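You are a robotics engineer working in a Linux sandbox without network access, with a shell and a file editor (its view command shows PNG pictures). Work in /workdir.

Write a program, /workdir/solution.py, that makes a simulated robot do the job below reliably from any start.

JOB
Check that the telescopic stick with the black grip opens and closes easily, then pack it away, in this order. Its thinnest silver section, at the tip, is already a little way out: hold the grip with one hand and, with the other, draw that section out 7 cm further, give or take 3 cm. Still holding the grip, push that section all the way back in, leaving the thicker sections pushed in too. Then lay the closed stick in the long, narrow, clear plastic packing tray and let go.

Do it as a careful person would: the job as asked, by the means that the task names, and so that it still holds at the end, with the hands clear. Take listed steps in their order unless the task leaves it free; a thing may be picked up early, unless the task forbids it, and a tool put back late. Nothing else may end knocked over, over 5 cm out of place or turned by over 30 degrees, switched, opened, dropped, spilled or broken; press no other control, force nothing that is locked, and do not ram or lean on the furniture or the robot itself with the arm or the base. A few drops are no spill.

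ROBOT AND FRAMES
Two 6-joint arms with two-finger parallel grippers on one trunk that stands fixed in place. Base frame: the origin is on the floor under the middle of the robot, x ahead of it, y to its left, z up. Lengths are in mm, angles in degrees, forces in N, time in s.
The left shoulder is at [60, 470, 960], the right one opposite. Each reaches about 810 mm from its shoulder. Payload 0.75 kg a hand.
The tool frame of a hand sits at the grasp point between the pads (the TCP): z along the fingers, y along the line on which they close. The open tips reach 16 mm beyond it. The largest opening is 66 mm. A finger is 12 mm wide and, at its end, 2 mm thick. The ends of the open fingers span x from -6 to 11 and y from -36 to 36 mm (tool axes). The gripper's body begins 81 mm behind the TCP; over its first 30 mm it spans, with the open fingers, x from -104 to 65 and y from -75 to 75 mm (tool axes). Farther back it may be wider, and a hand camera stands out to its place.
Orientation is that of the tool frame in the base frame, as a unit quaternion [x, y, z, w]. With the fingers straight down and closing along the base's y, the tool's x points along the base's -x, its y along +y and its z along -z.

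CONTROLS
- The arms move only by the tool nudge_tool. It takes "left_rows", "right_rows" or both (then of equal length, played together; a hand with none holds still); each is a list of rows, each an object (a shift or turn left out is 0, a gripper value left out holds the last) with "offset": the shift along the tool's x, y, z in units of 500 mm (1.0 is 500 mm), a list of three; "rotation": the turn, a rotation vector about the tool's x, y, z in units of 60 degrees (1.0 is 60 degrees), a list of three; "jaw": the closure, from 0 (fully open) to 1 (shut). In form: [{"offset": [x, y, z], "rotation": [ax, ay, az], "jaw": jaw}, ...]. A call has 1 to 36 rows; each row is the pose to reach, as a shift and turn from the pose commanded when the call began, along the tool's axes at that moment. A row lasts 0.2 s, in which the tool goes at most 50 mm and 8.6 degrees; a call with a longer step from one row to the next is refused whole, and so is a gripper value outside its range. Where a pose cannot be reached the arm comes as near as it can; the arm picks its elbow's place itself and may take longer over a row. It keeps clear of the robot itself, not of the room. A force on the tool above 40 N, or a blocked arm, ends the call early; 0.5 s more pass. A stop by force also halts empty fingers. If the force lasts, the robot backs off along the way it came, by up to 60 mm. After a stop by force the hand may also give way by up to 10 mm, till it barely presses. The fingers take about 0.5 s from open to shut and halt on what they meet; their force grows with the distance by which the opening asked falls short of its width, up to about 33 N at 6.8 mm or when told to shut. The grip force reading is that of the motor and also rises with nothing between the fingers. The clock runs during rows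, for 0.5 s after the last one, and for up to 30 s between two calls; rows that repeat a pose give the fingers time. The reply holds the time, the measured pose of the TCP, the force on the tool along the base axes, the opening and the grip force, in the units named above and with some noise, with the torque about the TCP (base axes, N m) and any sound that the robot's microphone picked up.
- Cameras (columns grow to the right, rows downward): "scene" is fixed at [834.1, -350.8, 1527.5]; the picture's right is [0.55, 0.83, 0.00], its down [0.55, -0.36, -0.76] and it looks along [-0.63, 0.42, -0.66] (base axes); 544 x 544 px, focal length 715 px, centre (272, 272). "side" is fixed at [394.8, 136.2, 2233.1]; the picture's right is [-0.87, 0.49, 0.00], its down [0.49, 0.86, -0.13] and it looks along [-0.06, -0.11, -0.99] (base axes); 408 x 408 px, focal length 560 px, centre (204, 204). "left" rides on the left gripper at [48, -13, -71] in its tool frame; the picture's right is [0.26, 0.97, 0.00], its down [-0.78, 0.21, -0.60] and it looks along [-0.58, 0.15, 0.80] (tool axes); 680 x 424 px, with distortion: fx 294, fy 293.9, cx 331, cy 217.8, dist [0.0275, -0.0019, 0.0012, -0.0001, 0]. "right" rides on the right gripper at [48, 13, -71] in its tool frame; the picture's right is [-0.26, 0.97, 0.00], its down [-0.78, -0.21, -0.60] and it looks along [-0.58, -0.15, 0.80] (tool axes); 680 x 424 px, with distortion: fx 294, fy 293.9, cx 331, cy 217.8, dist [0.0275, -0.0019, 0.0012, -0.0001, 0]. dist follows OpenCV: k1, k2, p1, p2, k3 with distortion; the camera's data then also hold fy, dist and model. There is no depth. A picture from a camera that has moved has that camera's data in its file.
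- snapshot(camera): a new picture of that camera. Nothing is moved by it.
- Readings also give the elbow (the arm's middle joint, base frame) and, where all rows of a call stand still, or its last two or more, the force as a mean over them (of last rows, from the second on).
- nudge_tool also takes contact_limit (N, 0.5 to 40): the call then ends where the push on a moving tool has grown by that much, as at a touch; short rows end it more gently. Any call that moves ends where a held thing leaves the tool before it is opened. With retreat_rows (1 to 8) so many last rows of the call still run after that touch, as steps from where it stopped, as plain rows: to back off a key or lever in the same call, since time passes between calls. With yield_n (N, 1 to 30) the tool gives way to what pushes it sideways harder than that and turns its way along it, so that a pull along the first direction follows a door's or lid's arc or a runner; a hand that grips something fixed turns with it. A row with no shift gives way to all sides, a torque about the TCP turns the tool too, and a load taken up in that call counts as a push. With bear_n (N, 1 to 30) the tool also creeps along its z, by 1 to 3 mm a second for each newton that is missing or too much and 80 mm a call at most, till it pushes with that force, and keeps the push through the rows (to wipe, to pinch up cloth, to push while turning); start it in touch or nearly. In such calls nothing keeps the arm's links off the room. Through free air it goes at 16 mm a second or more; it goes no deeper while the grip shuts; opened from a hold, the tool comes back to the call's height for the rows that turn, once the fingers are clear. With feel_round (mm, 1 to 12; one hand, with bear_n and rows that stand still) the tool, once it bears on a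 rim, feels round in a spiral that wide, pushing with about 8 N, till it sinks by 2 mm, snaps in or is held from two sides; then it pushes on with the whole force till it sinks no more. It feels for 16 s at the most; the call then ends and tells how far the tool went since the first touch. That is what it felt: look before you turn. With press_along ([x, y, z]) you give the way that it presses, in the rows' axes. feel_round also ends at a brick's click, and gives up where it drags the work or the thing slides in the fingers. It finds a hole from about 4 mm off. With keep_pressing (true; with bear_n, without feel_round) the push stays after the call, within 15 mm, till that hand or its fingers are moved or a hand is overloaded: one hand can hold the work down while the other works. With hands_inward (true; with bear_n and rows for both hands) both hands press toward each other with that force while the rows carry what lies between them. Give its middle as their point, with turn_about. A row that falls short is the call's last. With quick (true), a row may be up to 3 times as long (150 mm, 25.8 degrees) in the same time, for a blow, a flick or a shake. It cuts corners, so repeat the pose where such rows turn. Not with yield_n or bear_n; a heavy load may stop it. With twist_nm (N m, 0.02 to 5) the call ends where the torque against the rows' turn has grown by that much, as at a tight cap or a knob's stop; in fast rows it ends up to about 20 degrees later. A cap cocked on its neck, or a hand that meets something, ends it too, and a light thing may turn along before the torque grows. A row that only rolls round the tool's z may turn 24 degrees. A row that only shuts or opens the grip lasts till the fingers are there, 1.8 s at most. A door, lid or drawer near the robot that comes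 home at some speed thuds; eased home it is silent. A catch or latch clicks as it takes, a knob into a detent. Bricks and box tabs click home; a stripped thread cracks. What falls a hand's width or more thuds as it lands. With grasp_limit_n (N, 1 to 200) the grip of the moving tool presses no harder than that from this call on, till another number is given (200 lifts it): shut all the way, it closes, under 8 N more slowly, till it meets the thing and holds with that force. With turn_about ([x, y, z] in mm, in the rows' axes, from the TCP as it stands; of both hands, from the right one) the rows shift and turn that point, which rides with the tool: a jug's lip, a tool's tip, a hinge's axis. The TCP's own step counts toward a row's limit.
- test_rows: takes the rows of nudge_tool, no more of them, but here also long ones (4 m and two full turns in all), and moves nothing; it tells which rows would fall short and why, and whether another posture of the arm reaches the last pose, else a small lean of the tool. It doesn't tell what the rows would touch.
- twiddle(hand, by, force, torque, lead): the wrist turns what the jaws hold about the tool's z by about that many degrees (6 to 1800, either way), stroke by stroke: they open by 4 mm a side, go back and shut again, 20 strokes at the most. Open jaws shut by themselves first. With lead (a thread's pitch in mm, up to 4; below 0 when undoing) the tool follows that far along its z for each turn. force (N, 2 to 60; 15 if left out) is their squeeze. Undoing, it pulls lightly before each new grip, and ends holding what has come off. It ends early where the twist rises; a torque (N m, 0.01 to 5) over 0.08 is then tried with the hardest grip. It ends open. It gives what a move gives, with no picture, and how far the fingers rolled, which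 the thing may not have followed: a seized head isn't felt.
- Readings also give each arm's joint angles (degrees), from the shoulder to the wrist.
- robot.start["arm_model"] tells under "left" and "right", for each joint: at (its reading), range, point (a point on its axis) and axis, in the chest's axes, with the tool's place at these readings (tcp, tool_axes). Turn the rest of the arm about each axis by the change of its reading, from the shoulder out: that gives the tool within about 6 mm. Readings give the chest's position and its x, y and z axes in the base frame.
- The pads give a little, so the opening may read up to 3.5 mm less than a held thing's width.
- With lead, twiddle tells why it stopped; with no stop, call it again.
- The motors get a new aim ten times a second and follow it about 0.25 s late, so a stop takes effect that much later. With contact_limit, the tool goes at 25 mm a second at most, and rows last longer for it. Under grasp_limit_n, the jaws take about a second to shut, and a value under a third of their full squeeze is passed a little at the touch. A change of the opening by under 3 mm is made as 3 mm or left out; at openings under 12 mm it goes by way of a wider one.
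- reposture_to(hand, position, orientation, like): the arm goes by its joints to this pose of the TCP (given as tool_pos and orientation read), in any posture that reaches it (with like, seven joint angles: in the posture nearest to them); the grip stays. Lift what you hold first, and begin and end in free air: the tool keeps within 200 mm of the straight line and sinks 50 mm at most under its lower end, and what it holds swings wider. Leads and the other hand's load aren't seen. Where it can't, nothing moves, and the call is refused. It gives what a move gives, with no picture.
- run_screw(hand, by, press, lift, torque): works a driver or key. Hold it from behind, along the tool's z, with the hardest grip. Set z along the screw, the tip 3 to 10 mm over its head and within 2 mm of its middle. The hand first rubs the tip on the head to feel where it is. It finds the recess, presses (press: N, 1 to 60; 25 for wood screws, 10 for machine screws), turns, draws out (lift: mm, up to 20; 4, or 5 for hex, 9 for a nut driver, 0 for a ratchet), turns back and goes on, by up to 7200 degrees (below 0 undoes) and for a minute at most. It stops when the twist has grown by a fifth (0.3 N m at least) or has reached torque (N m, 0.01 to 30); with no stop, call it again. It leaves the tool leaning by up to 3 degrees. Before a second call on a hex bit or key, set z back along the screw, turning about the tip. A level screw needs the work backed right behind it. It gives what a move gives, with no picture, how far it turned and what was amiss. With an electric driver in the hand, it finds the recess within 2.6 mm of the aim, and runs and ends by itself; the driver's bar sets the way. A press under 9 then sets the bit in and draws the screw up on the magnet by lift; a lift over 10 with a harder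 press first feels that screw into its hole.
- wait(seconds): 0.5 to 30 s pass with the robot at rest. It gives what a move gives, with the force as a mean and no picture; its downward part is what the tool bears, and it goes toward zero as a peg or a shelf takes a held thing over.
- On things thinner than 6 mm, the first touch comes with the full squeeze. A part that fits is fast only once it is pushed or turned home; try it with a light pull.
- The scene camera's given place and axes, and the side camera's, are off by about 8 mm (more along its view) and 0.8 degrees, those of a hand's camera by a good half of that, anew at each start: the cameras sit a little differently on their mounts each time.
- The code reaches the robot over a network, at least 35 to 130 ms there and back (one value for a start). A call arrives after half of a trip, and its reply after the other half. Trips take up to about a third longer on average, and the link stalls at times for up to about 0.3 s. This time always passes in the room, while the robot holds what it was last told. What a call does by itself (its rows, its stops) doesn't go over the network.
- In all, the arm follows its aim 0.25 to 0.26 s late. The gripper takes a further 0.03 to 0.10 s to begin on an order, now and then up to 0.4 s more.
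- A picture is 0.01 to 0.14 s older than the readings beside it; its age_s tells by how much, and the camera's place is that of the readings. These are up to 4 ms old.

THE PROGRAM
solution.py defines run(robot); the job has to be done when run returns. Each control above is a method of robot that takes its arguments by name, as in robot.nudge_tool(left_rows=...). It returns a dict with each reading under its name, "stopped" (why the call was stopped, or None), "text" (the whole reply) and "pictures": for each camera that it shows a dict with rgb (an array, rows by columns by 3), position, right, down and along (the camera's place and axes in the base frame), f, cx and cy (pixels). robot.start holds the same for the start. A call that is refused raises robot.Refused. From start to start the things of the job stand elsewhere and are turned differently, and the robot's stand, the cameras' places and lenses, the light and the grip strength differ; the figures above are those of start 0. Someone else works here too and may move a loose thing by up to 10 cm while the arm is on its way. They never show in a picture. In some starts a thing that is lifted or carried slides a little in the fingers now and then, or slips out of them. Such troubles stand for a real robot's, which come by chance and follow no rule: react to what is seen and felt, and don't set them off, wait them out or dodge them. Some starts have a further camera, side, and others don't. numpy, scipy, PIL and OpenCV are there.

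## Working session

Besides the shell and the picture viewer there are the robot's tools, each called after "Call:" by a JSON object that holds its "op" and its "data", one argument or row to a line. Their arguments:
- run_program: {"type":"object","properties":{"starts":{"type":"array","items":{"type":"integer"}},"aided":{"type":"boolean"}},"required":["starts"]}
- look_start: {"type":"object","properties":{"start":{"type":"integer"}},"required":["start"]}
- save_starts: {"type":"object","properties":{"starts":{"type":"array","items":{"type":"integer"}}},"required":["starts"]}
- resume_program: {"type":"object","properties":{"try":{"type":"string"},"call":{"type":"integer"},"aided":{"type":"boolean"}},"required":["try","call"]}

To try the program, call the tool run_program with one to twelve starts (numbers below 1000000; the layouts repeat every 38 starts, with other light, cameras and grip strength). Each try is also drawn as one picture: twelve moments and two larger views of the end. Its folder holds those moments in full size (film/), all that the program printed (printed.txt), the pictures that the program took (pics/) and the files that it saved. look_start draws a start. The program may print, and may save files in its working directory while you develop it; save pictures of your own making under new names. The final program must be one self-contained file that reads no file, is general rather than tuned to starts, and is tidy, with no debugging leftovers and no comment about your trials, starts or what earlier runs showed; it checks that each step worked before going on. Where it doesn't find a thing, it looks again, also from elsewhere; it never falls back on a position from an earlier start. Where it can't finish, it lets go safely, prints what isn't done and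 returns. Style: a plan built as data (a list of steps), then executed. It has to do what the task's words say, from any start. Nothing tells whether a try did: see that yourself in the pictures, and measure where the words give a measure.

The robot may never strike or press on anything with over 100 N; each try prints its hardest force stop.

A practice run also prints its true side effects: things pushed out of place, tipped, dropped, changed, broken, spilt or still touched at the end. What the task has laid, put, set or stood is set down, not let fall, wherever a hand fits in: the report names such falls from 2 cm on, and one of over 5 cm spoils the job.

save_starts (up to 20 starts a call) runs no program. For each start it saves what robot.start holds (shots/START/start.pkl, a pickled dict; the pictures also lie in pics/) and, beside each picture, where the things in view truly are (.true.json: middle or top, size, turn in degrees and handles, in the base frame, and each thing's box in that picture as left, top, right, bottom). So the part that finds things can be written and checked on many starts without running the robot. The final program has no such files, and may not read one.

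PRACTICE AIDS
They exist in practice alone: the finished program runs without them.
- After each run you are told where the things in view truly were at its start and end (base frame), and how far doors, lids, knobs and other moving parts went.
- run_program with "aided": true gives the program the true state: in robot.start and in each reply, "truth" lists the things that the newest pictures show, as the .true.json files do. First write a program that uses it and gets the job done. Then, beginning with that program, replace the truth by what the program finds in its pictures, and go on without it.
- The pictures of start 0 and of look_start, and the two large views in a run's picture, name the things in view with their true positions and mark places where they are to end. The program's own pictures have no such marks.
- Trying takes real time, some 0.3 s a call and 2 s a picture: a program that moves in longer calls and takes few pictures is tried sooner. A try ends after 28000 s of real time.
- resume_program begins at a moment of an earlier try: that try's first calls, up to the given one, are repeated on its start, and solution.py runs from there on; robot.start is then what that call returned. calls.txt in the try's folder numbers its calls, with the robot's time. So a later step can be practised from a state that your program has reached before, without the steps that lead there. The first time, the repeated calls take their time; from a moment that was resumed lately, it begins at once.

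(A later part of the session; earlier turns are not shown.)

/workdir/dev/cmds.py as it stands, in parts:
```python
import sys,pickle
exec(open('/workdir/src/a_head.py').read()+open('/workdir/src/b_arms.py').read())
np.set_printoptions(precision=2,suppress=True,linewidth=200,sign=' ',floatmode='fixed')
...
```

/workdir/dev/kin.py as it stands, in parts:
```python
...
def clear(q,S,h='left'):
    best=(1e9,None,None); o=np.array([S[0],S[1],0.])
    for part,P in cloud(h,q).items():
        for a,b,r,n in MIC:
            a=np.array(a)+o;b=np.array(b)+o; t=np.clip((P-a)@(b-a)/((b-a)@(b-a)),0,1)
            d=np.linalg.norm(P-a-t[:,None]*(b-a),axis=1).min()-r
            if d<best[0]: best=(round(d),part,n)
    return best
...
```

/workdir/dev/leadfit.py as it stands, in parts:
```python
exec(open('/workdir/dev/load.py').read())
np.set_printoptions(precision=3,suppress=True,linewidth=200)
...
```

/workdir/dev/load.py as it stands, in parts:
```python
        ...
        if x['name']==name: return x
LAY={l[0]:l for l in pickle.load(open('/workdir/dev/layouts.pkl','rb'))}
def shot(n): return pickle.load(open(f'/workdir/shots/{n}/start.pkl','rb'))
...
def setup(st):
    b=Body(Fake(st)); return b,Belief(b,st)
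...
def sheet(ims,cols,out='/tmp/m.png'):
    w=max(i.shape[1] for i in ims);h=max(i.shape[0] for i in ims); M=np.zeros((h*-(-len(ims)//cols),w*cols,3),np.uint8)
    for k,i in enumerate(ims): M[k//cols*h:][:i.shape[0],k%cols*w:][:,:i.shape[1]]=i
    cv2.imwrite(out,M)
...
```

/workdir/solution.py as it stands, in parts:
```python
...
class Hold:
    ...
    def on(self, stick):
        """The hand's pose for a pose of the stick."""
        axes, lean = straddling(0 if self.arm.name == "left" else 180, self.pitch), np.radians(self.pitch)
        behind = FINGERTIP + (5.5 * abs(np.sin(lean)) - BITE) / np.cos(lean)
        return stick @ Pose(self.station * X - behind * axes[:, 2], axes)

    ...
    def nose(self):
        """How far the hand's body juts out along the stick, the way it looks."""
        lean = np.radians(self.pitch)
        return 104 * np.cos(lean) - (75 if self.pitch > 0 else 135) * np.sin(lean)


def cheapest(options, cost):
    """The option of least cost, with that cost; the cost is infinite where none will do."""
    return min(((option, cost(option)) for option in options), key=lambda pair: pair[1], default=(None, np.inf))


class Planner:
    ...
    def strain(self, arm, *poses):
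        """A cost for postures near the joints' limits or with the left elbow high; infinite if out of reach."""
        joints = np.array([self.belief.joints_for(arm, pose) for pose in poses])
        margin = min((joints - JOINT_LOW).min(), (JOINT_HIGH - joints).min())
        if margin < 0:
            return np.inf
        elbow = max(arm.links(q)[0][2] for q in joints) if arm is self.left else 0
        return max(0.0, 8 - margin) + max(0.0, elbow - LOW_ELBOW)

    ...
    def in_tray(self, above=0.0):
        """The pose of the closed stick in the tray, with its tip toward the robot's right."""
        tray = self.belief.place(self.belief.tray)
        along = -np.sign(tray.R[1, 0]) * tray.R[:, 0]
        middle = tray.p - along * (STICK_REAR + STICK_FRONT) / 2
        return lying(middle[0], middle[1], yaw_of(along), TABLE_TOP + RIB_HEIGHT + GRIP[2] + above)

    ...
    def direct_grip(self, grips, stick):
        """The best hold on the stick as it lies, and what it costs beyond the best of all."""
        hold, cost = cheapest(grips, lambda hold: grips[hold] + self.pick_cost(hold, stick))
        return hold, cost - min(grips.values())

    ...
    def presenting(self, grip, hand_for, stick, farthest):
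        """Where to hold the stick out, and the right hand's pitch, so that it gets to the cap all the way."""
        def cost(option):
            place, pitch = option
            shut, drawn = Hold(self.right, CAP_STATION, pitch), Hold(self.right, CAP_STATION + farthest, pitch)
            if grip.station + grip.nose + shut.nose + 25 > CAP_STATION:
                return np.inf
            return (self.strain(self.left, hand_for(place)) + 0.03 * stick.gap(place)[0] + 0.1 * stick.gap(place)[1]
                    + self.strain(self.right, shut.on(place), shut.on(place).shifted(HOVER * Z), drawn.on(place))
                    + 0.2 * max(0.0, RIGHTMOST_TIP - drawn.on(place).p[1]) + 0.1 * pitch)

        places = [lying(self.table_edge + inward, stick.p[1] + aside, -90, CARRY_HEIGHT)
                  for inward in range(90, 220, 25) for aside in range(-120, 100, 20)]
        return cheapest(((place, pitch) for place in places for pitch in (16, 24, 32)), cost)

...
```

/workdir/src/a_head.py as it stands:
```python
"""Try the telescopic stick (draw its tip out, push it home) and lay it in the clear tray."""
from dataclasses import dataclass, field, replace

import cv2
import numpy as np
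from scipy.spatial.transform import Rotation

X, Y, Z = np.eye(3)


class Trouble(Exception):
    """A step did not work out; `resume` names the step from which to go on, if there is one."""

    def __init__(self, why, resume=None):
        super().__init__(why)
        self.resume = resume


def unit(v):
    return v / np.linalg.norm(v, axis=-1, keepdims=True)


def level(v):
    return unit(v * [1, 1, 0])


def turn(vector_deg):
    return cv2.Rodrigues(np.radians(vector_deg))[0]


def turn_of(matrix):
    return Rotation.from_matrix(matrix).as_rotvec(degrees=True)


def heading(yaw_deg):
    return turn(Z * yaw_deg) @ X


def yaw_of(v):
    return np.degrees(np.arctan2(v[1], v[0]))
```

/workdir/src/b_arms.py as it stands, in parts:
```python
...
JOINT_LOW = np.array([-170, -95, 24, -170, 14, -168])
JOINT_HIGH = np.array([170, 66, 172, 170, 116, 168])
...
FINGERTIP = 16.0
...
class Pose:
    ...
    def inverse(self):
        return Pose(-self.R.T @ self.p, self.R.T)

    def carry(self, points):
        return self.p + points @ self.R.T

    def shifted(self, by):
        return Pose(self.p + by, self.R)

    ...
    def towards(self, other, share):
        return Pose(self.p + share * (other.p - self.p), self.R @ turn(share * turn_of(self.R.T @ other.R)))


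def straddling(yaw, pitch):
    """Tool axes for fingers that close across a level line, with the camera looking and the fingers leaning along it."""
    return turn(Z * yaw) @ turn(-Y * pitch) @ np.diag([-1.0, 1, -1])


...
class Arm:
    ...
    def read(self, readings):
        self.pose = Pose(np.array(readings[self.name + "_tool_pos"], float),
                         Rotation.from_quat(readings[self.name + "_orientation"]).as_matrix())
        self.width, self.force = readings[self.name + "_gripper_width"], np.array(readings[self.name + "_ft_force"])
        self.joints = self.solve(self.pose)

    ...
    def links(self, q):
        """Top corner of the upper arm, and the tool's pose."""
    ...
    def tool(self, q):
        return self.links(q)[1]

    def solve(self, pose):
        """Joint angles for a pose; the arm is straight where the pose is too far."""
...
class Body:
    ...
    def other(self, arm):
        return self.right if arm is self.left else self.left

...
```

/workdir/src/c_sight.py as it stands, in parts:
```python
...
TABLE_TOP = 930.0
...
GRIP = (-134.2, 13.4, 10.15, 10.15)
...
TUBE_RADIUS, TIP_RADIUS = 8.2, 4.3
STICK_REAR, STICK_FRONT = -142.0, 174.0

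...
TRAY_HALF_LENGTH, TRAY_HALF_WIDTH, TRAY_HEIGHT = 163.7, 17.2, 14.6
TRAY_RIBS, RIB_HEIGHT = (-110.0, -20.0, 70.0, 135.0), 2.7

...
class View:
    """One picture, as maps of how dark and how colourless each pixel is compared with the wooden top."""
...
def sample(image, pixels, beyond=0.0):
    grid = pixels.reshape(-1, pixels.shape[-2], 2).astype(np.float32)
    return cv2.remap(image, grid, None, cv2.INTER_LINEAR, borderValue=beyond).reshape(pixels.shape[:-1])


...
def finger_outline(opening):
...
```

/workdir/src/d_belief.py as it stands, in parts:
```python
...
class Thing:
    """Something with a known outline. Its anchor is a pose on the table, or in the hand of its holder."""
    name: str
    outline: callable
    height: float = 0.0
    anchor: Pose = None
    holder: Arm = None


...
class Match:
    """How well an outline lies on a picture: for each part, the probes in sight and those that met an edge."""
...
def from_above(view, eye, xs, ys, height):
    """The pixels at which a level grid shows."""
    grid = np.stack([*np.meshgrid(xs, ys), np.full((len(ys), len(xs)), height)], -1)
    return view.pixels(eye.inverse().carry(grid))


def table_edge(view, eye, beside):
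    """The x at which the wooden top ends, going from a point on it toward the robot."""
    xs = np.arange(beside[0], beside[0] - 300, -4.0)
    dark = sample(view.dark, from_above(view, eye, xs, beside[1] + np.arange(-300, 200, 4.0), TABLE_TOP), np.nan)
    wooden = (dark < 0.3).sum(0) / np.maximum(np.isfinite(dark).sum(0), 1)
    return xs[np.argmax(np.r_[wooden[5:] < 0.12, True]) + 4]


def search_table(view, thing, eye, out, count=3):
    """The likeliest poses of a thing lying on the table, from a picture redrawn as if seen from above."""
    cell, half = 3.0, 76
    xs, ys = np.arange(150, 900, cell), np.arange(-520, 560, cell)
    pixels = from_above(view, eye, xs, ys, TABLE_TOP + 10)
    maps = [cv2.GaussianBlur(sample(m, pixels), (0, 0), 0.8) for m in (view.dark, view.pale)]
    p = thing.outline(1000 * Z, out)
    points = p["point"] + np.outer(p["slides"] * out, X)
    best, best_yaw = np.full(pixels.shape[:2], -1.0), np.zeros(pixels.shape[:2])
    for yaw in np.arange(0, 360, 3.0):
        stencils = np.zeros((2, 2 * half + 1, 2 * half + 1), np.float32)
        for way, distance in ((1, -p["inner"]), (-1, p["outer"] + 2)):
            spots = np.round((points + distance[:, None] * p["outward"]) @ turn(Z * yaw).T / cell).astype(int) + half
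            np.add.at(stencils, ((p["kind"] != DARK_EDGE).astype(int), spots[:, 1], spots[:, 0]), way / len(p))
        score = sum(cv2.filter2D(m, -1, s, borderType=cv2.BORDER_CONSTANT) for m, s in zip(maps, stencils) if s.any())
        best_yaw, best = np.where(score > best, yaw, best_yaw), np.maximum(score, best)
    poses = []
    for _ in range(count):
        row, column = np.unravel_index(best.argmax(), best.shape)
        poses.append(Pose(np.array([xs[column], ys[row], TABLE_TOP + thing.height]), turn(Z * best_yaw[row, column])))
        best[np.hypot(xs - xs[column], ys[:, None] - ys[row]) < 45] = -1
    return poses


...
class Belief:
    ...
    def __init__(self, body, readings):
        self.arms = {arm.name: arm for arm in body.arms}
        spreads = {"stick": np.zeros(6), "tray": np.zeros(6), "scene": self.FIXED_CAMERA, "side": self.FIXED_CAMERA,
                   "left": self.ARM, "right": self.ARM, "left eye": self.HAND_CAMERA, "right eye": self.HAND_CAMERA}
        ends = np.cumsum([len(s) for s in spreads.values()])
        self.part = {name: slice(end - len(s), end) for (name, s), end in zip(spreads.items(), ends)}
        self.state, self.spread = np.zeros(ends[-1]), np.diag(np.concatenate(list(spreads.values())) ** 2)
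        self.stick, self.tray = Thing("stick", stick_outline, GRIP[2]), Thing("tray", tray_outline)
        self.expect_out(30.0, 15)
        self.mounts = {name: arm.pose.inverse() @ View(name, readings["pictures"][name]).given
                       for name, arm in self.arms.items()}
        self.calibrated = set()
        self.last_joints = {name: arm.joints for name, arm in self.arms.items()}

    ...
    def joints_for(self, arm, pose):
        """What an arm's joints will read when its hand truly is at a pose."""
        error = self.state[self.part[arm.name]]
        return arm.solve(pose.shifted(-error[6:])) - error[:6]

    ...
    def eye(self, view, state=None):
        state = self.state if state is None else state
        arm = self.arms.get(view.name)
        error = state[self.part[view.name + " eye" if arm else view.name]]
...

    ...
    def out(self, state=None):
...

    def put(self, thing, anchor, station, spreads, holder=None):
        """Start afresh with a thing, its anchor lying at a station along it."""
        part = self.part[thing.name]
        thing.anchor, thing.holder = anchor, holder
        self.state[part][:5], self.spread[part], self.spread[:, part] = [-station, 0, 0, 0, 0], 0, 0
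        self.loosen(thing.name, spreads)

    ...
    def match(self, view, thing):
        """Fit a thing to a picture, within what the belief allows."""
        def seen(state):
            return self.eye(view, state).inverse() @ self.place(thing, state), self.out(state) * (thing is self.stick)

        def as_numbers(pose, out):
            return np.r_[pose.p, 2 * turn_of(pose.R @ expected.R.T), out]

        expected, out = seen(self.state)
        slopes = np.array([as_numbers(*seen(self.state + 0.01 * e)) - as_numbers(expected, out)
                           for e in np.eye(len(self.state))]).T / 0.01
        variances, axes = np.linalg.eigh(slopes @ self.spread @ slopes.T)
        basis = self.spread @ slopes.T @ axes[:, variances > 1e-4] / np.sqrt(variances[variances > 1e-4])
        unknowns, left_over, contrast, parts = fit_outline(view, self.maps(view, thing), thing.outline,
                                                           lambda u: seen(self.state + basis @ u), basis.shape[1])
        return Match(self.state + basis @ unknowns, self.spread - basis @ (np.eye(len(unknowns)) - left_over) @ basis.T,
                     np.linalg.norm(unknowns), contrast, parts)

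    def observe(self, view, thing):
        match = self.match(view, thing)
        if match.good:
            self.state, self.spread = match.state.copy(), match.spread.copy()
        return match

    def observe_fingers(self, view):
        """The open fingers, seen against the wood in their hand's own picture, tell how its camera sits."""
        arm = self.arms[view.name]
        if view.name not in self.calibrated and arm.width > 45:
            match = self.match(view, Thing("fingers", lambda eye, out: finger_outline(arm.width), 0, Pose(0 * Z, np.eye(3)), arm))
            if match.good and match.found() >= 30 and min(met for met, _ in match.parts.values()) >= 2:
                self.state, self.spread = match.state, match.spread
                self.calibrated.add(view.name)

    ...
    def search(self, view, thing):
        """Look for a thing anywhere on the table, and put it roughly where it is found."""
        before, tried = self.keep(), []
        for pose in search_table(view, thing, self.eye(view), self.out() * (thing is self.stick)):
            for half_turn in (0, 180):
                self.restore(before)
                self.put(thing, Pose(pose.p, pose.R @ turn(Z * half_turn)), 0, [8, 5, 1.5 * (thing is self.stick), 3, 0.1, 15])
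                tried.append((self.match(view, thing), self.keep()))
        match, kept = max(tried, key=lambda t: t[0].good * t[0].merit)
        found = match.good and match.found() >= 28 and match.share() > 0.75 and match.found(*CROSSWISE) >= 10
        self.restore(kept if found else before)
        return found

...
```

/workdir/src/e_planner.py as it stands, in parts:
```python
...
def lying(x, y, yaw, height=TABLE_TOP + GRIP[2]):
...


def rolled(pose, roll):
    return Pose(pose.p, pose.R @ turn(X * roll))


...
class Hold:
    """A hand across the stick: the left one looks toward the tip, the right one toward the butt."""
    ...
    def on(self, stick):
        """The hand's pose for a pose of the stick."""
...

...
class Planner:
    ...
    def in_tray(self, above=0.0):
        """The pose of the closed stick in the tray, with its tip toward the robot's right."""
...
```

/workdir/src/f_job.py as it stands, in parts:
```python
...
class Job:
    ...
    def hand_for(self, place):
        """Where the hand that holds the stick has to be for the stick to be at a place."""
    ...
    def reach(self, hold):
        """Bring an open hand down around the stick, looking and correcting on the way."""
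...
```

Call:
{"op": "run_program", "data": {
  "starts": [0],
  "aided": true
}}

```text
start 0: the program ran to its end; ended at 450 s after 385 calls; force stops 0; side effects: none; picture: runs/012_start0/film.png
truly, at the start (base frame, mm): telescopic stick middle [406.0, 138.0, 940.0], turned -79.0 degrees; stick tip section middle [392.0, 63.0, 940.0], slid to 35.0 (shut 0.0, open 218.0); clear packing tray middle [490.0, 5.0, 937.0], turned -84.0 degrees; stick fourth section middle [402.0, 118.0, 940.0], slid to 0.0 (shut 0.0, open 218.0); stick third section middle [403.0, 122.0, 940.0], slid to 0.0 (shut 0.0, open 218.0); stick second section middle [404.0, 126.0, 940.0], slid to 0.0 (shut 0.0, open 218.0); stick first section middle [404.0, 130.0, 940.0], slid to 0.0 (shut 0.0, open 218.0); foam windscreen middle [198.0, 382.0, 1300.0], turned 72.0 degrees; microphone middle [236.0, 412.0, 1254.0], turned to 0.0 degrees (shut 0.0, open 25.0); wrist cord middle [496.0, 280.0, 932.0]; zip case lid middle [462.0, 355.0, 945.0], turned to 167.3 degrees (shut 0.0, open 178.0); lid pocket cord middle [466.0, 357.0, 950.0]; white charging lead middle [445.0, 375.0, 940.0]; lid pocket cord middle [482.0, 358.0, 950.0]; camera light button middle [630.0, 89.0, 956.0], slid to -0.0 (shut 0.0, open 2.0); camera power button middle [632.0, 72.0, 956.0], slid to -0.0 (shut 0.0, open 2.0)
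truly, at the end (base frame, mm): telescopic stick middle [400.0, -149.0, 941.0], turned 180.0 degrees; stick tip section middle [400.0, -227.0, 941.0], slid to 35.0 (shut 0.0, open 218.0); clear packing tray middle [456.0, -78.0, 937.0], turned -86.0 degrees; stick fourth section middle [400.0, -171.0, 941.0], slid to 0.1 (shut 0.0, open 218.0); stick third section middle [400.0, -167.0, 941.0], slid to 0.1 (shut 0.0, open 218.0); stick second section middle [400.0, -163.0, 941.0], slid to 0.1 (shut 0.0, open 218.0); stick first section middle [400.0, -158.0, 941.0], slid to 0.1 (shut 0.0, open 218.0); mirror tip middle [645.0, -175.0, 952.0], turned 68.0 degrees; magnet tip middle [660.0, -130.0, 956.0], turned 63.0 degrees; hook tip middle [645.0, -85.0, 960.0], turned 59.0 degrees; wrist cord middle [400.0, 49.0, 932.0]; practice drain pipe middle [698.0, -490.0, 990.0], turned 90.0 degrees; camera power button middle [632.0, 72.0, 956.0], slid to -0.0 (shut 0.0, open 2.0); steel parts dish middle [770.0, -85.0, 944.0], turned 90.0 degrees; inspection camera middle [630.0, 89.0, 943.0], turned 98.0 degrees; camera light button middle [630.0, 89.0, 956.0], slid to -0.0 (shut 0.0, open 2.0)
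truly, parts that move: stick tip section slides from 0 (shut) to 218 (open) mm: 35 at the start, 35 to 35 on the way, 35 at the end; stick fourth section slides from 0 (shut) to 218 (open) mm: 0 at the start, 0 to 0.1 on the way, 0.1 at the end; stick third section slides from 0 (shut) to 218 (open) mm: 0 at the start, 0 to 0.1 on the way, 0.1 at the end; stick second section slides from 0 (shut) to 218 (open) mm: 0 at the start, 0 to 0.1 on the way, 0.1 at the end; stick first section slides from 0 (shut) to 218 (open) mm: 0 at the start, 0 to 0.1 on the way, 0.1 at the end; microphone turns from 0 (shut) to 25 (open) degrees: 0 at the start, 0 to 0 on the way, 0 at the end; zip case lid turns from 0 (shut) to 178 (open) degrees: 167.3 at the start, 167.3 to 167.3 on the way, 167.3 at the end; camera light button slides from 0 (shut) to 2 (open) mm: -0 at the start, -0 to -0 on the way, -0 at the end
station -90 p32 F33.3 w19.8 dips ['4.6(z961)', '4.7(z961)', '5.1(z962)']
station -75 p32 F32.7 w19.8 dips ['-0.1(z970)', '0.1(z971)', '0.5(z972)']
station -60 p24 F33.4 w19.8 dips ['0.1(z969)', '0.2(z969)', '0.5(z970)']
station -105 p8 F32.8 w19.8 dips ['2.5(z965)', '3.1(z965)', '3.8(z964)']
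station 50 p32 F32.9 w15.2 dips ['0.5(z970)', '0.6(z971)', '0.5(z972)']
station 70 p32 F32.6 w15.2 dips ['0.1(z970)', '-0.1(z972)', '-0.1(z973)']
station 90 p16 F32.9 w15.2 dips ['0.2(z971)', '0.1(z970)', '-0.1(z971)']
station 110 p16 F33.0 w15.5 dips ['0.2(z971)', '0.1(z972)', '-0.3(z972)']
```

```bash
cd /workdir
cat > /tmp/t.py <<'EOF'
exec(open('/workdir/dev/load.py').read())
sys.path.insert(0,'/workdir/dev'); import kin
b,bel=setup(shot(0)); pl=Planner(b,bel)
def best(arm,stations,q3min=30):
    for roll in range(0,65,3):
        for pitch in (0,8,16,24,32):
            for st in stations:
                h=Hold(arm,st,pitch); ok=True
                qs=[arm.solve(h.on(rolled(pl.in_tray(a),roll))) for a in (10,25)]
                if all(np.all(q>=JOINT_LOW) and np.all(q<=JOINT_HIGH) and q[2]>=q3min for q in qs): return roll,pitch,st,qs[0].round().astype(int).tolist()
for n in LAY:
    _,S0,T,yaw,_=LAY[n]; bel.put(bel.tray,lying(T[0],T[1],yaw,930),0,np.zeros(6))
    l=best(b.left,(-10,-25)); r=best(b.right,(30,55))
    print(n,np.round(S0[:2]),np.round(T[:2]),round(yaw),'L',l and l[:3],'R',r)
EOF
python3 /tmp/t.py
```

```text
0 [406. 138.] [490.   5.] -84 L (0, 16, -25) R (0, 32, 30, [38, 49, 37, 27, 77, -60])
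1 [406. 188.] [551. -32.] 96 L (12, 32, -25) R (6, 32, 55, [30, 50, 37, 27, 76, -70])
2 [456.  88.] [612. -89.] -92 L (51, 32, -25) R (9, 32, 55, [24, 50, 35, 26, 73, -69])
4 [456. 188.] [626.  66.] 91 L (18, 32, -25) R (48, 32, 55, [41, 55, 36, 0, 33, -64])
5 [456. 188.] [605.  62.] -92 L (15, 32, -25) R (39, 32, 55, [42, 53, 37, 1, 41, -58])
6 [456. 238.] [571.   9.] 90 L (12, 32, -25) R (15, 32, 55, [35, 51, 35, 20, 65, -63])
7 [456. 238.] [588.  54.] -77 L (0, 32, -25) R (39, 32, 55, [38, 52, 39, 22, 44, -86])
8 [456. 189.] [542.  72.] 89 L (0, 24, -10) R (24, 32, 55, [44, 49, 40, 9, 53, -55])
10 [456. 188.] [610. 137.] 92 L (3, 32, -25) R None
11 [456.  89.] [572. -47.] 75 L (33, 32, -25) R (0, 32, 30, [32, 50, 36, 22, 71, -46])
12 [406. 138.] [566. -14.] 87 L (18, 32, -25) R (9, 32, 55, [33, 48, 40, 22, 67, -61])
13 [456. 189.] [591. 129.] -82 L (0, 24, -25) R (60, 32, 55, [47, 58, 36, -8, 21, -64])
14 [456. 188.] [602. 126.] -96 L (9, 32, -10) R None
16 [456. 188.] [579.  66.] 100 L (0, 32, -10) R (36, 32, 55, [40, 53, 35, 17, 47, -77])
17 [506. 238.] [609.  78.] -94 L (15, 32, -25) R (45, 32, 55, [45, 55, 36, -10, 37, -50])
19 [456. 138.] [598.  50.] 92 L (12, 32, -25) R (36, 32, 55, [40, 51, 39, 9, 43, -67])
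20 [456. 138.] [602.  43.] 87 L (18, 32, -25) R (33, 32, 55, [40, 51, 38, 6, 46, -59])
21 [456. 188.] [556.  51.] -82 L (0, 24, -25) R (27, 32, 55, [40, 49, 40, 18, 53, -72])
22 [506. 238.] [653. 127.] -85 L (15, 32, -25) R None
23 [456. 139.] [565. -11.] 93 L (12, 32, -25) R (12, 32, 55, [33, 50, 37, 24, 68, -67])
24 [456.  88.] [534.  26.] 93 L (0, 32, -10) R (12, 32, 55, [38, 48, 40, 22, 65, -63])
25 [456. 138.] [588.  27.] -105 L (24, 32, -25) R (18, 32, 55, [40, 51, 36, 6, 58, -42])
26 [506. 188.] [641.  14.] 86 L (36, 32, -10) R (36, 32, 55, [36, 54, 34, 7, 45, -63])
28 [356. 188.] [482. 135.] -96 L (0, 0, -10) R (24, 32, 55, [54, 51, 36, -3, 54, -36])
29 [506. 188.] [672.  69.] 90 L (33, 32, -25) R None
30 [456.  88.] [584.  20.] -88 L (12, 32, -25) R (24, 32, 55, [36, 50, 38, 17, 56, -68])
31 [456. 138.] [593. -70.] 103 L (36, 32, -25) R (18, 32, 55, [25, 50, 38, 29, 71, -87])
32 [456. 138.] [579.   5.] -78 L (6, 32, -25) R (24, 32, 55, [33, 52, 35, 25, 62, -81])
33 [506. 238.] [638.  58.] -86 L (21, 32, -25) R (51, 32, 55, [39, 56, 36, 6, 30, -74])
34 [456. 138.] [558.  78.] 85 L (0, 32, -25) R (27, 32, 55, [45, 52, 36, 3, 52, -49])
35 [406. 238.] [510. 156.] -77 L (0, 0, -10) R (45, 32, 55, [51, 54, 37, 4, 35, -68])
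36 [456.  89.] [602.  15.] 96 L (18, 32, -25) R (30, 32, 55, [35, 51, 37, 19, 52, -76])
37 [456. 189.] [575.  42.] 94 L (3, 32, -25) R (27, 32, 55, [39, 51, 38, 16, 53, -68])
39 [406. 189.] [551. -32.] 96 L (12, 32, -25) R (6, 32, 55, [30, 50, 37, 27, 76, -70])
```

```bash
cd /workdir && python3 - <<'EOF'
exec(open('/workdir/dev/load.py').read())
log=pickle.load(open('runs/010_start8/log.pkl','rb'))
idx=[(i,list(e[2]['pictures'])[0]) for i,e in enumerate(log) if e[0]=='snapshot']
print(idx[-12:])
g=lambda i:list(log[i][2]['pictures'].values())[0]['rgb'][...,::-1]
def up(im,x0,y0,x1,y1,s): return cv2.resize(np.ascontiguousarray(im[y0:y1,x0:x1]),None,fx=s,fy=s,interpolation=cv2.INTER_CUBIC)
l,r,sc,sd=[i for i,_ in idx[-4:]]
cap=[i for i,c in idx if c=='right' and 60<i<70][0]
sheet([up(g(r),180,30,480,300,2),up(g(sc),200,230,540,480,1.75),up(g(cap),180,30,480,300,2),up(g(sd),60,100,260,280,3)],2)
EOF
```

```text
[(124, 'left'), (125, 'right'), (126, 'scene'), (127, 'side'), (130, 'left'), (131, 'right'), (132, 'scene'), (133, 'side'), (136, 'left'), (137, 'right'), (138, 'scene'), (139, 'side')]
```

View /tmp/m.png

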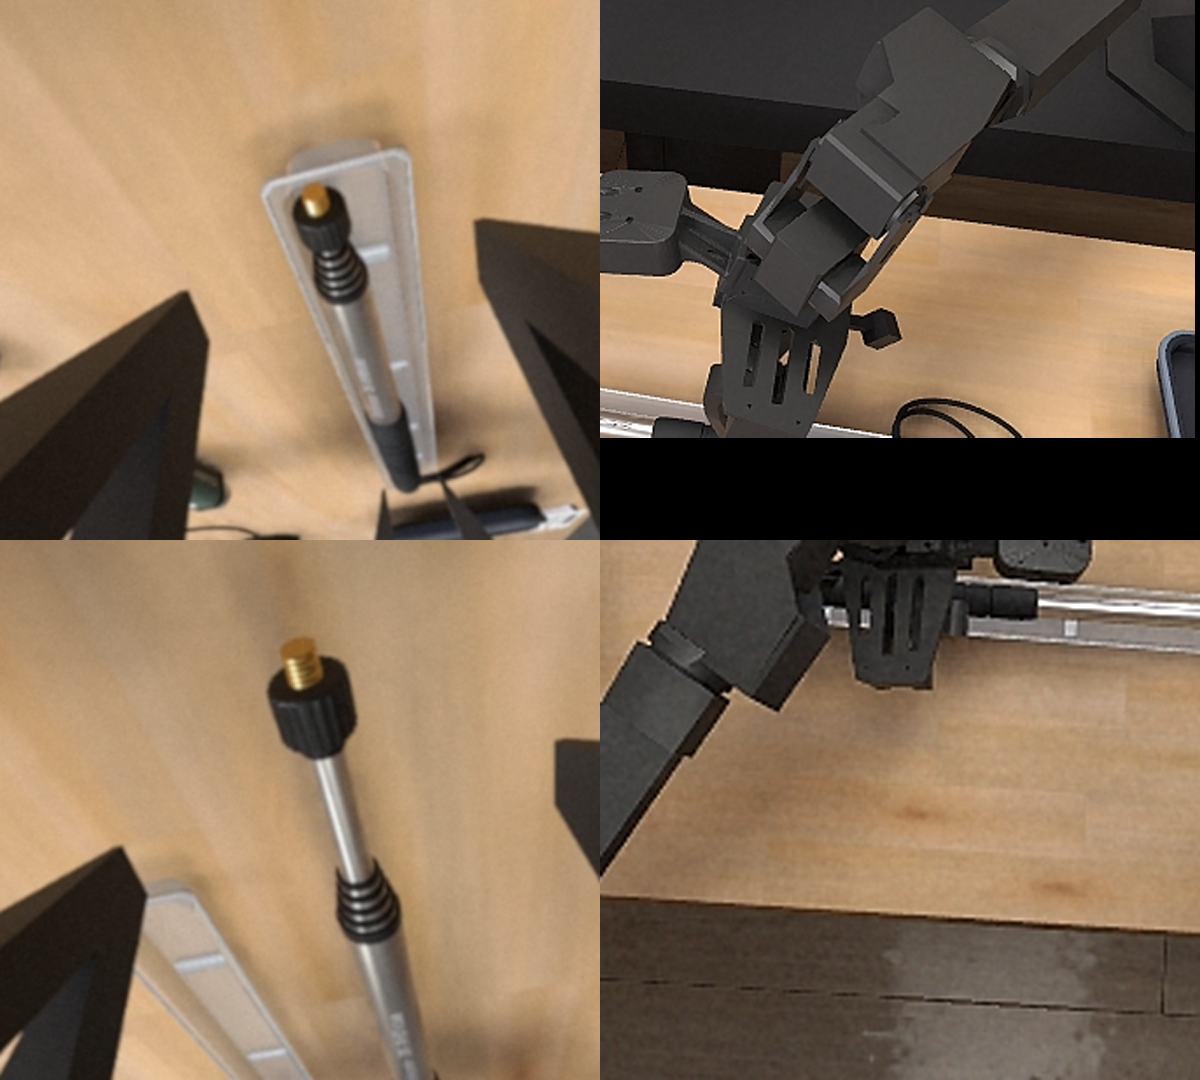

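```bash
cd /workdir && cat > src/e_planner.py <<'EOF'


# ---------------------------------------------------------------- choosing holds and places

DRAW = 70.0
BALANCE, CAP_STATION = 20.0, 161.0
HOVER = 35.0
CARRY_HEIGHT = TABLE_TOP + 37
LOW_ELBOW = 1192.0      # a microphone hangs over the left shoulder: that arm works stretched, with its elbow low
RIGHTMOST_TIP = -330.0
REGRASP_COST = 20.0


def lying(x, y, yaw, height=TABLE_TOP + GRIP[2]):
    return Pose(np.array([x, y, height]), turn(Z * yaw))


def rolled(pose, roll):
    return Pose(pose.p, pose.R @ turn(X * roll))


@dataclass(frozen=True)
class Hold:
    """A hand across the stick, its fingertips `bite` past the axis. The left looks toward the tip, the right toward the butt."""
    arm: Arm
    station: float
    pitch: float
    bite: float = 8.0

    def on(self, stick):
        """The hand's pose for a pose of the stick."""
        axes, lean = straddling(0 if self.arm.name == "left" else 180, self.pitch), np.radians(self.pitch)
        behind = FINGERTIP + (5.5 * abs(np.sin(lean)) - self.bite) / np.cos(lean)
        return stick @ Pose(self.station * X - behind * axes[:, 2], axes)

    @property
    def nose(self):
        """How far the hand's body juts out along the stick, the way it looks."""
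        lean = np.radians(self.pitch)
        return 104 * np.cos(lean) - (75 if self.pitch > 0 else 135) * np.sin(lean)


def cheapest(options, cost):
    """The option of least cost, with that cost; the cost is infinite where none will do."""
    return min(((option, cost(option)) for option in options), key=lambda pair: pair[1], default=(None, np.inf))


class Planner:
    def __init__(self, body, belief):
        self.left, self.right, self.belief = body.left, body.right, belief

    def strain(self, arm, *poses):
        """A cost for postures near the joints' limits or with the left elbow high; infinite if out of reach."""
        joints = np.array([self.belief.joints_for(arm, pose) for pose in poses])
        margin = min((joints - JOINT_LOW).min(), (JOINT_HIGH - joints).min())
        if margin < 0:
            return np.inf
        elbow = max(arm.links(q)[0][2] for q in joints) if arm is self.left else 0
        return 1.5 * max(0.0, 8 - margin) + max(0.0, elbow - LOW_ELBOW)

    def gap_to_tray(self, points):
        inside = np.abs(self.belief.place(self.belief.tray).inverse().carry(np.atleast_2d(points))[:, :2])
        return np.linalg.norm(np.maximum(inside - [TRAY_HALF_LENGTH, TRAY_HALF_WIDTH], 0), axis=1).min()

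    def stick_gap(self, stick):
        return self.gap_to_tray(stick.carry(np.outer(np.linspace(STICK_REAR, STICK_FRONT + self.belief.out(), 18), X)))

    def pick_cost(self, hold, stick):
        hand = hold.on(stick)
        cramped = max(0.0, 34 - self.gap_to_tray(stick.carry(hold.station * X)))
        return self.strain(hold.arm, hand, hand.shifted(HOVER * Z)) + cramped

    def fitted(self, hold, stick):
        """The hold, and the opening on the way down, that keep the fingers off the tray's walls."""
        axis = stick.carry(hold.station * X)
        gap = self.gap_to_tray(axis)
        bite = np.clip(axis[2] - TABLE_TOP - TRAY_HEIGHT + 4, 4, hold.bite) if gap == 0 else hold.bite
        clear_above = axis[2] - bite > TABLE_TOP + TRAY_HEIGHT + 2
        return replace(hold, bite=bite), 44.0 if clear_above else np.clip(2 * gap - 18, 27, 44)

    # ---- at the tray

    def in_tray(self, above=0.0):
        """The pose of the closed stick in the tray, with its tip toward the robot's right."""
        tray = self.belief.place(self.belief.tray)
        along = -np.sign(tray.R[1, 0]) * tray.R[:, 0]
        middle = tray.p - along * (STICK_REAR + STICK_FRONT) / 2
        return lying(middle[0], middle[1], yaw_of(along), TABLE_TOP + TRAY_FLOOR + GRIP[2] + above)

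    def release_place(self, roll, higher=0.0):
        """Where the stick is let go: the fingers do not fit into the tray, and the lower one just clears its rim."""
        return rolled(self.in_tray(9.5 + abs(roll) / 7 + higher) @ Pose(-Y * roll / 14, np.eye(3)), roll)

    def roll_in_tray(self, arm, hand_for):
        """The least roll about the stick with which a hand gets it to the tray, and its cost."""
        return cheapest(range(-12, 51, 4), lambda roll: roll ** 2 / 25 + self.strain(
            arm, hand_for(self.release_place(roll)), hand_for(self.release_place(roll, 15))))

    def carrying_holds(self):
        """Holds near enough to the balance point for the stick not to droop, each with its cost at the tray."""
        holds = [Hold(self.left, station, pitch) for station in (-12, -28) for pitch in range(-8, 33, 8)]
        holds += [Hold(self.right, station, pitch) for station in (32, 46, 60) for pitch in range(0, 33, 8)]
        return {hold: self.roll_in_tray(hold.arm, hold.on)[1] + 0.1 * abs(hold.station - BALANCE) + hold.pitch ** 2 / 130
                for hold in holds}

    def grips(self):
        """The left hand's holds on the grip that leave room for the other hand, at their cost with or without a new hold later."""
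        holds = self.carrying_holds()
        later = min(min(holds.values()), 100) + REGRASP_COST
        return {hold: min(cost, later + hold.pitch ** 2 / 130) for hold, cost in holds.items()
                if hold.arm is self.left and hold.station + hold.nose <= 85}

    def watching(self, arm):
        """A posture in which a free hand's camera sees its own end of the tray."""
        stick = self.in_tray()
        way, station = (1, STICK_REAR) if arm is self.left else (-1, STICK_FRONT)
        end, along = stick.carry(station * X), yaw_of(way * stick.R[:, 0])

        def pose(option):
            aside, back, pitch = option
            return Pose(end - back * heading(along + way * aside) + 65 * Z, straddling(along + way * aside, pitch))

        option, cost = cheapest(product(range(-20, 71, 10), (45, 75, 105, 150, 200), (0, 15, 28)),
                                lambda o: self.strain(arm, pose(o)) + 0.2 * abs(o[0]) + 0.15 * o[1] + 0.1 * abs(o[2] - 15)
                                + 0.2 * max(0.0, RIGHTMOST_TIP - pose(o).p[1]))
        return self.belief.joints_for(arm, pose(option)) if cost < 60 else None

    # ---- between the table's edge and the tray

    def direct_hold(self, holds, stick):
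        """The best hold on the stick as it lies, and what it costs beyond the best of all."""
        hold, cost = cheapest(holds, lambda hold: holds[hold] + self.pick_cost(hold, stick))
        return hold, cost - min(holds.values()) if np.isfinite(cost) else cost

    def work_place(self, holds, stick, way_cost):
        """A place on the bare table where one of the best holds is easily taken."""
        edge, best = self.belief.table_edge(), sorted(holds, key=holds.get)[:4]

        def cost(place):
            easy = min(holds[hold] + self.pick_cost(hold, place) for hold in best)
            return easy if np.isinf(easy) else (
                easy + way_cost(place) + 0.02 * stick.gap(place)[0] + 0.05 * abs(place.p[0] - edge - 110)
                + np.interp(self.stick_gap(place), (0, 20, 50), (60, 9, 0))
                + 0.2 * max(0.0, RIGHTMOST_TIP + CAP_STATION + DRAW + 30 - place.p[1]))

        places = product((60, 85, 110, 135, 160, 200, 240), range(-190, 220, 12), (-90, -100))
        return cheapest((lying(edge + inward, y, yaw) for inward, y, yaw in places), cost)

    def in_the_way(self, stick, place):
        """Whether the stick would meet the tray if it were slid to a place."""
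        room = np.clip(self.stick_gap(stick) - 3, 1, 22)
        return min(self.stick_gap(stick.towards(place, share)) for share in (0, 0.25, 0.5, 0.75, 1)) < room

    def stroke(self, stick, goal):
        """The hold that gets the stick farthest toward a goal, and the place it gets to.

        A hold far from the balance point can only slide the stick, and so cannot take it past the tray.
        """
        holds = [Hold(self.right, *option) for option in product((-20, 32, 60, 90, 118), (8, 20, 32))]
        holds += [Hold(self.left, *option) for option in product((-75, -45, -20, 0, 32, 60, 90), (-20, -10, 0, 12, 24))]
        nearest = self.belief.table_edge() + 55
        places = [stick.towards(goal, share).shifted(-X * back) for share in np.linspace(0.1, 1, 19) for back in (0, 25, 50)]
        places = [(place, self.in_the_way(stick, place)) for place in places if place.p[0] > nearest and self.stick_gap(place) > 14]
        starts = {hold: self.pick_cost(hold, stick) + 0.04 * abs(hold.station - BALANCE) + hold.pitch ** 2 / 300 for hold in holds}
        options = [(hold, place) for hold in sorted(holds, key=starts.get)[:16] for place, blocked in places
                   if not blocked or abs(hold.station - BALANCE) < 50]
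        option, cost = cheapest(options, lambda o: starts[o[0]] + self.pick_cost(*o) + 0.25 * o[1].gap(goal)[0])
        return option if np.isfinite(cost) else None

    def presenting(self, grip, hand_for, stick, farthest):
        """Where to hold the stick out, and the right hand's pitch, so that it gets to the cap all the way."""
        def cost(option):
            place, pitch = option
            shut, drawn = Hold(self.right, CAP_STATION, pitch), Hold(self.right, CAP_STATION + farthest, pitch)
            if grip.station + grip.nose + shut.nose + 25 > CAP_STATION:
                return np.inf
            return (self.strain(self.left, hand_for(place)) + 0.03 * stick.gap(place)[0] + 0.1 * stick.gap(place)[1]
                    + self.strain(self.right, shut.on(place), shut.on(place).shifted(HOVER * Z), drawn.on(place))
                    + 0.2 * max(0.0, RIGHTMOST_TIP - drawn.on(place).p[1]) + 0.1 * pitch
                    + 0.3 * max(0.0, 30 - self.stick_gap(place)))

        edge = self.belief.table_edge()
        places = [lying(edge + inward, stick.p[1] + aside, -90, CARRY_HEIGHT)
                  for inward in range(70, 231, 20) for aside in range(-120, 100, 15)]
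        return cheapest(product(places, (16, 24, 32)), cost)
EOF
python3 - <<'EOF'
s=open('src/a_head.py').read()
s=s.replace('''from dataclasses import dataclass, field, replace
''','''from dataclasses import dataclass, replace
from itertools import product
''')
s=s.replace('''    """A step did not work out; `resume` names the step from which to go on, if there is one."""

    def __init__(self, why, resume=None):
        super().__init__(why)
        self.resume = resume
''','''    """A step did not work out."""
''')
open('src/a_head.py','w').write(s)
s=open('src/c_sight.py').read()
s=s.replace("STICK_REAR, STICK_FRONT = -142.0, 174.0","STICK_REAR, STICK_FRONT = -140.0, 174.0")
s=s.replace("TRAY_RIBS, RIB_HEIGHT = (-110.0, -20.0, 70.0, 135.0), 2.7","TRAY_RIBS, RIB_HEIGHT, TRAY_FLOOR = (-110.0, -20.0, 70.0, 135.0), 2.7, 4.3")
open('src/c_sight.py','w').write(s)
s=open('src/d_belief.py').read()
i=s.index('def table_edge(');j=s.index('def search_table(')
s=s[:i]+s[j:]
s=s.replace('''    def put(self, thing,''','''    def table_edge(self):
        """The x at which the wooden top ends, going from the tray toward the robot."""
        x, y, _ = self.place(self.tray).p
        xs = np.arange(x, x - 400, -4.0)
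        pixels = from_above(self.overview, self.eye(self.overview), xs, y + np.arange(-250, 300, 4.0), TABLE_TOP)
        dark = sample(self.overview.dark, pixels, np.nan)
        wooden = (dark < 0.3).sum(0) / np.maximum(np.isfinite(dark).sum(0), 1)
        return xs[np.argmax(np.r_[wooden[5:] < 0.12, True]) + 4]

    def put(self, thing,''')
s=s.replace('''        self.calibrated = set()
''','''        self.overview, self.calibrated = View("scene", readings["pictures"]["scene"]), set()
''')
s=s.replace('''        if match.good:
            self.state, self.spread = match.state.copy(), match.spread.copy()
        return match
''','''        if match.good:
            self.state, self.spread = match.state.copy(), match.spread.copy()
        return match
''')
s=s.replace('''        return Match(self.state + basis @ unknowns, self.spread - basis @ (np.eye(len(unknowns)) - left_over) @ basis.T,
                     np.linalg.norm(unknowns), contrast, parts)
''','''        state = self.state + basis @ unknowns
        surprise = np.linalg.norm(unknowns) + max(0.0, -2 - self.out(state)) * (thing is self.stick)
        return Match(state, self.spread - basis @ (np.eye(len(unknowns)) - left_over) @ basis.T, surprise, contrast, parts)
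''')
s=s.replace('''                self.put(thing, Pose(pose.p, pose.R @ turn(Z * half_turn)), 0, [8, 5, 1.5 * (thing is self.stick), 3, 0.1, 15])
''','''                self.put(thing, Pose(pose.p, pose.R @ turn(Z * half_turn)), 0, thing.vague)
''')
s=s.replace('''    height: float = 0.0
    anchor: Pose = None
''','''    height: float = 0.0
    vague: tuple = ()
    anchor: Pose = None
''')
s=s.replace('''        self.stick, self.tray = Thing("stick", stick_outline, GRIP[2]), Thing("tray", tray_outline)
''','''        self.stick = Thing("stick", stick_outline, GRIP[2], vague=(8, 5, 0.5, 3, 0.2, 15))
        self.tray = Thing("tray", tray_outline, vague=(8, 5, 0.2, 3, 0.05, 0))
''')
s=s.replace('''Thing("fingers", lambda eye, out: finger_outline(arm.width), 0, Pose(0 * Z, np.eye(3)), arm))''','''fingers)''')
s=s.replace('''            match = self.match(view, fingers)''','''            fingers = Thing("fingers", lambda eye, out: finger_outline(arm.width), anchor=Pose(0 * Z, np.eye(3)), holder=arm)
            match = self.match(view, fingers)''')
open('src/d_belief.py','w').write(s)
EOF
cat > dev/plans.py <<'EOF'
exec(open('/workdir/dev/load.py').read())
sys.path.insert(0,'/workdir/dev'); import kin
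def one(n,dS=(0,0),dT=(0,0)):
    _,S0,T,yaw,_=LAY[n]; st=shot(n); b,bel=setup(st); pl=Planner(b,bel); t=time.time()
    bel.table_edge=lambda:S0[0]-104
    bel.put(bel.tray,lying(T[0]+dT[0],T[1]+dT[1],yaw,930),0,np.zeros(6)); stick=lying(S0[0]+dS[0],S0[1]+dS[1],-101); bel.state[5]=35
    def mic(arm,*ps):
        if arm is b.left: cl.append(min(kin.clear(bel.joints_for(b.left,p),S0)[0] for p in ps))
    line=[f'{n:2d} S{S0[0]:.0f},{S0[1]:.0f}']; cl=[]; at=lambda p:f'{p.p[0]-S0[0]:.0f},{p.p[1]:.0f}'; nm=lambda h:f'{h.arm.name[0]}{h.station},{h.pitch}'
    def fetch(holds,stick):
        for k in range(5):
            hold,extra=pl.direct_hold(holds,stick)
            if extra<EASY: break
            goal,c=pl.work_place(holds,stick,lambda p:15*pl.in_the_way(stick,p)); s=pl.stroke(stick,goal) if np.isfinite(c) else None
            if s is None or stick.gap(s[1])[0]<8: line.append('NOSTROKE'); break
            h,to=s; line.append(f'[{nm(h)}>{at(to)}{"^"*int(pl.in_the_way(stick,to))}]'); mic(h.arm,h.on(stick),h.on(stick).shifted(HOVER*Z),h.on(to),h.on(to).shifted(HOVER*Z))
            stick=to
        line.append(f'HOLD {nm(hold)} x{extra:.0f}'); mic(hold.arm,hold.on(stick),hold.on(stick).shifted(HOVER*Z)); return hold,stick
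    EASY=8
    hold,stick=fetch(pl.grips(),stick)
    (place,pitch),c2=pl.presenting(hold,hold.on,stick,105); line.append(f'show {at(place)} p{pitch} c{c2:.0f}'); mic(b.left,hold.on(place)); bel.state[5]=0
    holds=pl.carrying_holds(); roll,c=pl.roll_in_tray(hold.arm,hold.on)
    if c>min(holds.values())+REGRASP_COST:
        goal,c=pl.work_place(holds,place,lambda p:pl.strain(hold.arm,hold.on(p),hold.on(p).shifted(HOVER*Z))); line.append(f'DOWN {at(goal)}'); mic(b.left,hold.on(goal),hold.on(goal).shifted(HOVER*Z))
        hold,stick=fetch(holds,goal); roll,c=pl.roll_in_tray(hold.arm,hold.on)
    mic(hold.arm,hold.on(pl.release_place(roll)),hold.on(pl.release_place(roll))@Pose(-30*Z,np.eye(3))); o=b.other(hold.arm); w=pl.watching(o)
    if w is not None: mic(o,o.tool(w))
    print(*line,f'roll{roll} c{c:.0f} w',w is not None and at(o.tool(w)),'mic',cl,f'{time.time()-t:.0f}s',flush=True)
if __name__=='__main__':
    for n in (map(int,sys.argv[1:]) if sys.argv[1:] else LAY): one(n)
EOF
export OMP_NUM_THREADS=1; (python3 dev/plans.py 0 1 2 4 5 6 7 8 10 11 12 13 14 16 17 19 20 > /tmp/a.txt 2>&1 &  python3 dev/plans.py 21 22 23 24 25 26 28 29 30 31 32 33 34 35 36 37 > /tmp/b.txt 2>&1; wait); cat /tmp/a.txt /tmp/b.txt
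```

```text
 0 S406,138 [r90,20>6,-22] HOLD l-12,16 x0 show 6,-22 p24 c3 roll4 c1 w 105,-196 mic [70, 73, 61] 1s
 1 S406,188 [r90,32>6,-58] HOLD l-28,32 x0 show 26,-58 p16 c4 roll12 c6 w 166,-233 mic [85, 79, 76] 1s
 2 S456,88 HOLD l-28,0 x1 show 6,88 p32 c5 DOWN 6,86 HOLD r46,32 x0 roll12 c6 w 128,98 mic [40, 40, 41, 33] 1s
 4 S456,188 [r118,32>6,14] HOLD l-12,32 x0 show 26,14 p16 c4 roll20 c16 w 144,-126 mic [69, 67, 62] 2s
 5 S456,188 [r118,32>6,14] HOLD l-12,32 x0 show 26,14 p16 c4 roll16 c10 w 127,-137 mic [69, 67, 63] 1s
 6 S456,238 [l90,-20>-49,191] [r90,32>6,2] HOLD l-28,32 x0 show 26,-13 p16 c4 roll12 c6 w 115,-193 mic [121, 103, 112, 100] 2s
 7 S456,238 [l90,-20>-48,185] [r90,32>6,26] HOLD l-28,24 x0 show 26,26 p16 c4 roll8 c3 w 140,-135 mic [121, 102, 100, 96] 2s
 8 S456,189 [r118,32>6,26] HOLD l-28,16 x0 show 6,26 p16 c2 roll4 c1 w 82,-130 mic [77, 77, 72] 1s
10 S456,188 [r118,32>6,26] HOLD l-28,24 x0 show 26,11 p16 c4 roll8 c3 w 113,-79 mic [67, 78, 44] 1s
11 S456,89 HOLD l-28,0 x1 show 6,74 p32 c5 DOWN 6,74 HOLD r60,24 x0 roll4 c1 w 138,145 mic [40, 48, 49, 27] 1s
12 S406,138 [r90,20>6,-58] HOLD l-28,32 x0 show 26,-58 p16 c4 roll16 c10 w 149,-216 mic [54, 48, 36] 1s
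13 S456,189 [r118,32>6,38] HOLD l-28,16 x0 show 6,23 p16 c4 roll4 c1 w 117,-90 mic [76, 80, 62] 1s
14 S456,188 [r118,32>6,38] HOLD l-12,24 x0 show 26,38 p16 c4 roll12 c6 w 103,-67 mic [68, 68, 53] 2s
16 S456,188 [r118,32>6,26] HOLD l-28,24 x0 show 26,26 p16 c4 roll4 c1 w 128,-128 mic [67, 65, 64] 1s
17 S506,238 [l60,-10>-47,170] [r118,32>6,86] HOLD l-12,32 x0 show 6,41 p16 c4 roll16 c10 w 74,-120 mic [115, 96, 112, 95] 2s
19 S456,138 [r118,20>6,2] HOLD l-28,32 x0 show 26,-13 p16 c4 roll12 c6 w 134,-150 mic [47, 52, 32] 1s
20 S456,138 [r118,20>6,2] HOLD l-28,32 x0 show 26,-13 p16 c4 roll16 c10 w 128,-158 mic [47, 52, 36] 2s
21 S456,188 [r118,32>6,14] HOLD l-12,24 x0 show 6,14 p16 c2 roll4 c1 w 112,-148 mic [77, 76, 72] 1s
22 S506,238 [l60,-10>-47,170] [r118,32>6,86] HOLD l-28,32 x0 show 6,41 p16 c4 roll16 c10 w 75,-90 mic [115, 89, 102, 78] 2s
23 S456,139 [r118,20>6,2] HOLD l-28,32 x0 show 26,-13 p16 c4 roll12 c6 w 120,-213 mic [47, 53, 51] 1s
24 S456,88 [r32,32>6,26] HOLD l-28,16 x0 show 6,26 p16 c2 roll8 c3 w 89,-176 mic [41, 42, 40] 1s
25 S456,138 [r118,20>6,14] HOLD l-12,32 x0 show 26,14 p16 c4 roll24 c25 w 80,-168 mic [47, 46, 42] 1s
26 S506,188 [l32,0>-46,117] [r90,32>6,86] HOLD l-28,32 x0 show 6,41 p16 c4 roll32 c46 w 106,-184 mic [84, 67, 77, 82] 2s
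28 S356,188 [r60,32>6,-10] HOLD l-12,8 x0 show 6,-25 p32 c5 roll-8 c3 w 105,-66 mic [98, 115, 57] 1s
29 S506,188 [l32,0>-46,117] [r90,32>6,86] HOLD l-28,32 x0 show 6,41 p16 c4 roll32 c41 w 99,-168 mic [84, 67, 77, 69] 2s
30 S456,88 [r32,32>6,2] HOLD l-28,32 x0 show 26,-13 p16 c4 roll12 c6 w 127,-181 mic [34, 38, 27] 1s
31 S456,138 [r118,20>6,86] HOLD l-28,0 x0 show 6,86 p32 c4 DOWN 6,86 HOLD r60,24 x1 roll20 c16 w 99,128 mic [50, 50, 52, 35] 2s
32 S456,138 [r118,20>6,-22] HOLD l-28,32 x0 show 6,-37 p16 c4 roll8 c3 w 142,-191 mic [65, 58, 46] 1s
33 S506,238 [l90,0>-47,162] [r118,32>6,86] HOLD l-28,32 x0 show 6,41 p16 c4 roll20 c16 w 99,-159 mic [112, 89, 102, 98] 2s
34 S456,138 [r118,20>6,38] HOLD l-28,16 x0 show 6,23 p16 c4 roll8 c3 w 84,-123 mic [52, 53, 44] 1s
35 S406,238 [r118,32>6,38] HOLD l-28,0 x0 show 6,38 p32 c5 roll-8 c3 w 119,-37 mic [126, 123, 84] 1s
36 S456,89 [r32,32>6,2] HOLD l-28,32 x0 show 26,-13 p16 c4 roll16 c10 w 144,-182 mic [34, 38, 27] 1s
37 S456,189 [r118,32>6,2] HOLD l-28,32 x0 show 26,-13 p16 c4 roll4 c1 w 118,-158 mic [68, 76, 66] 1s
```

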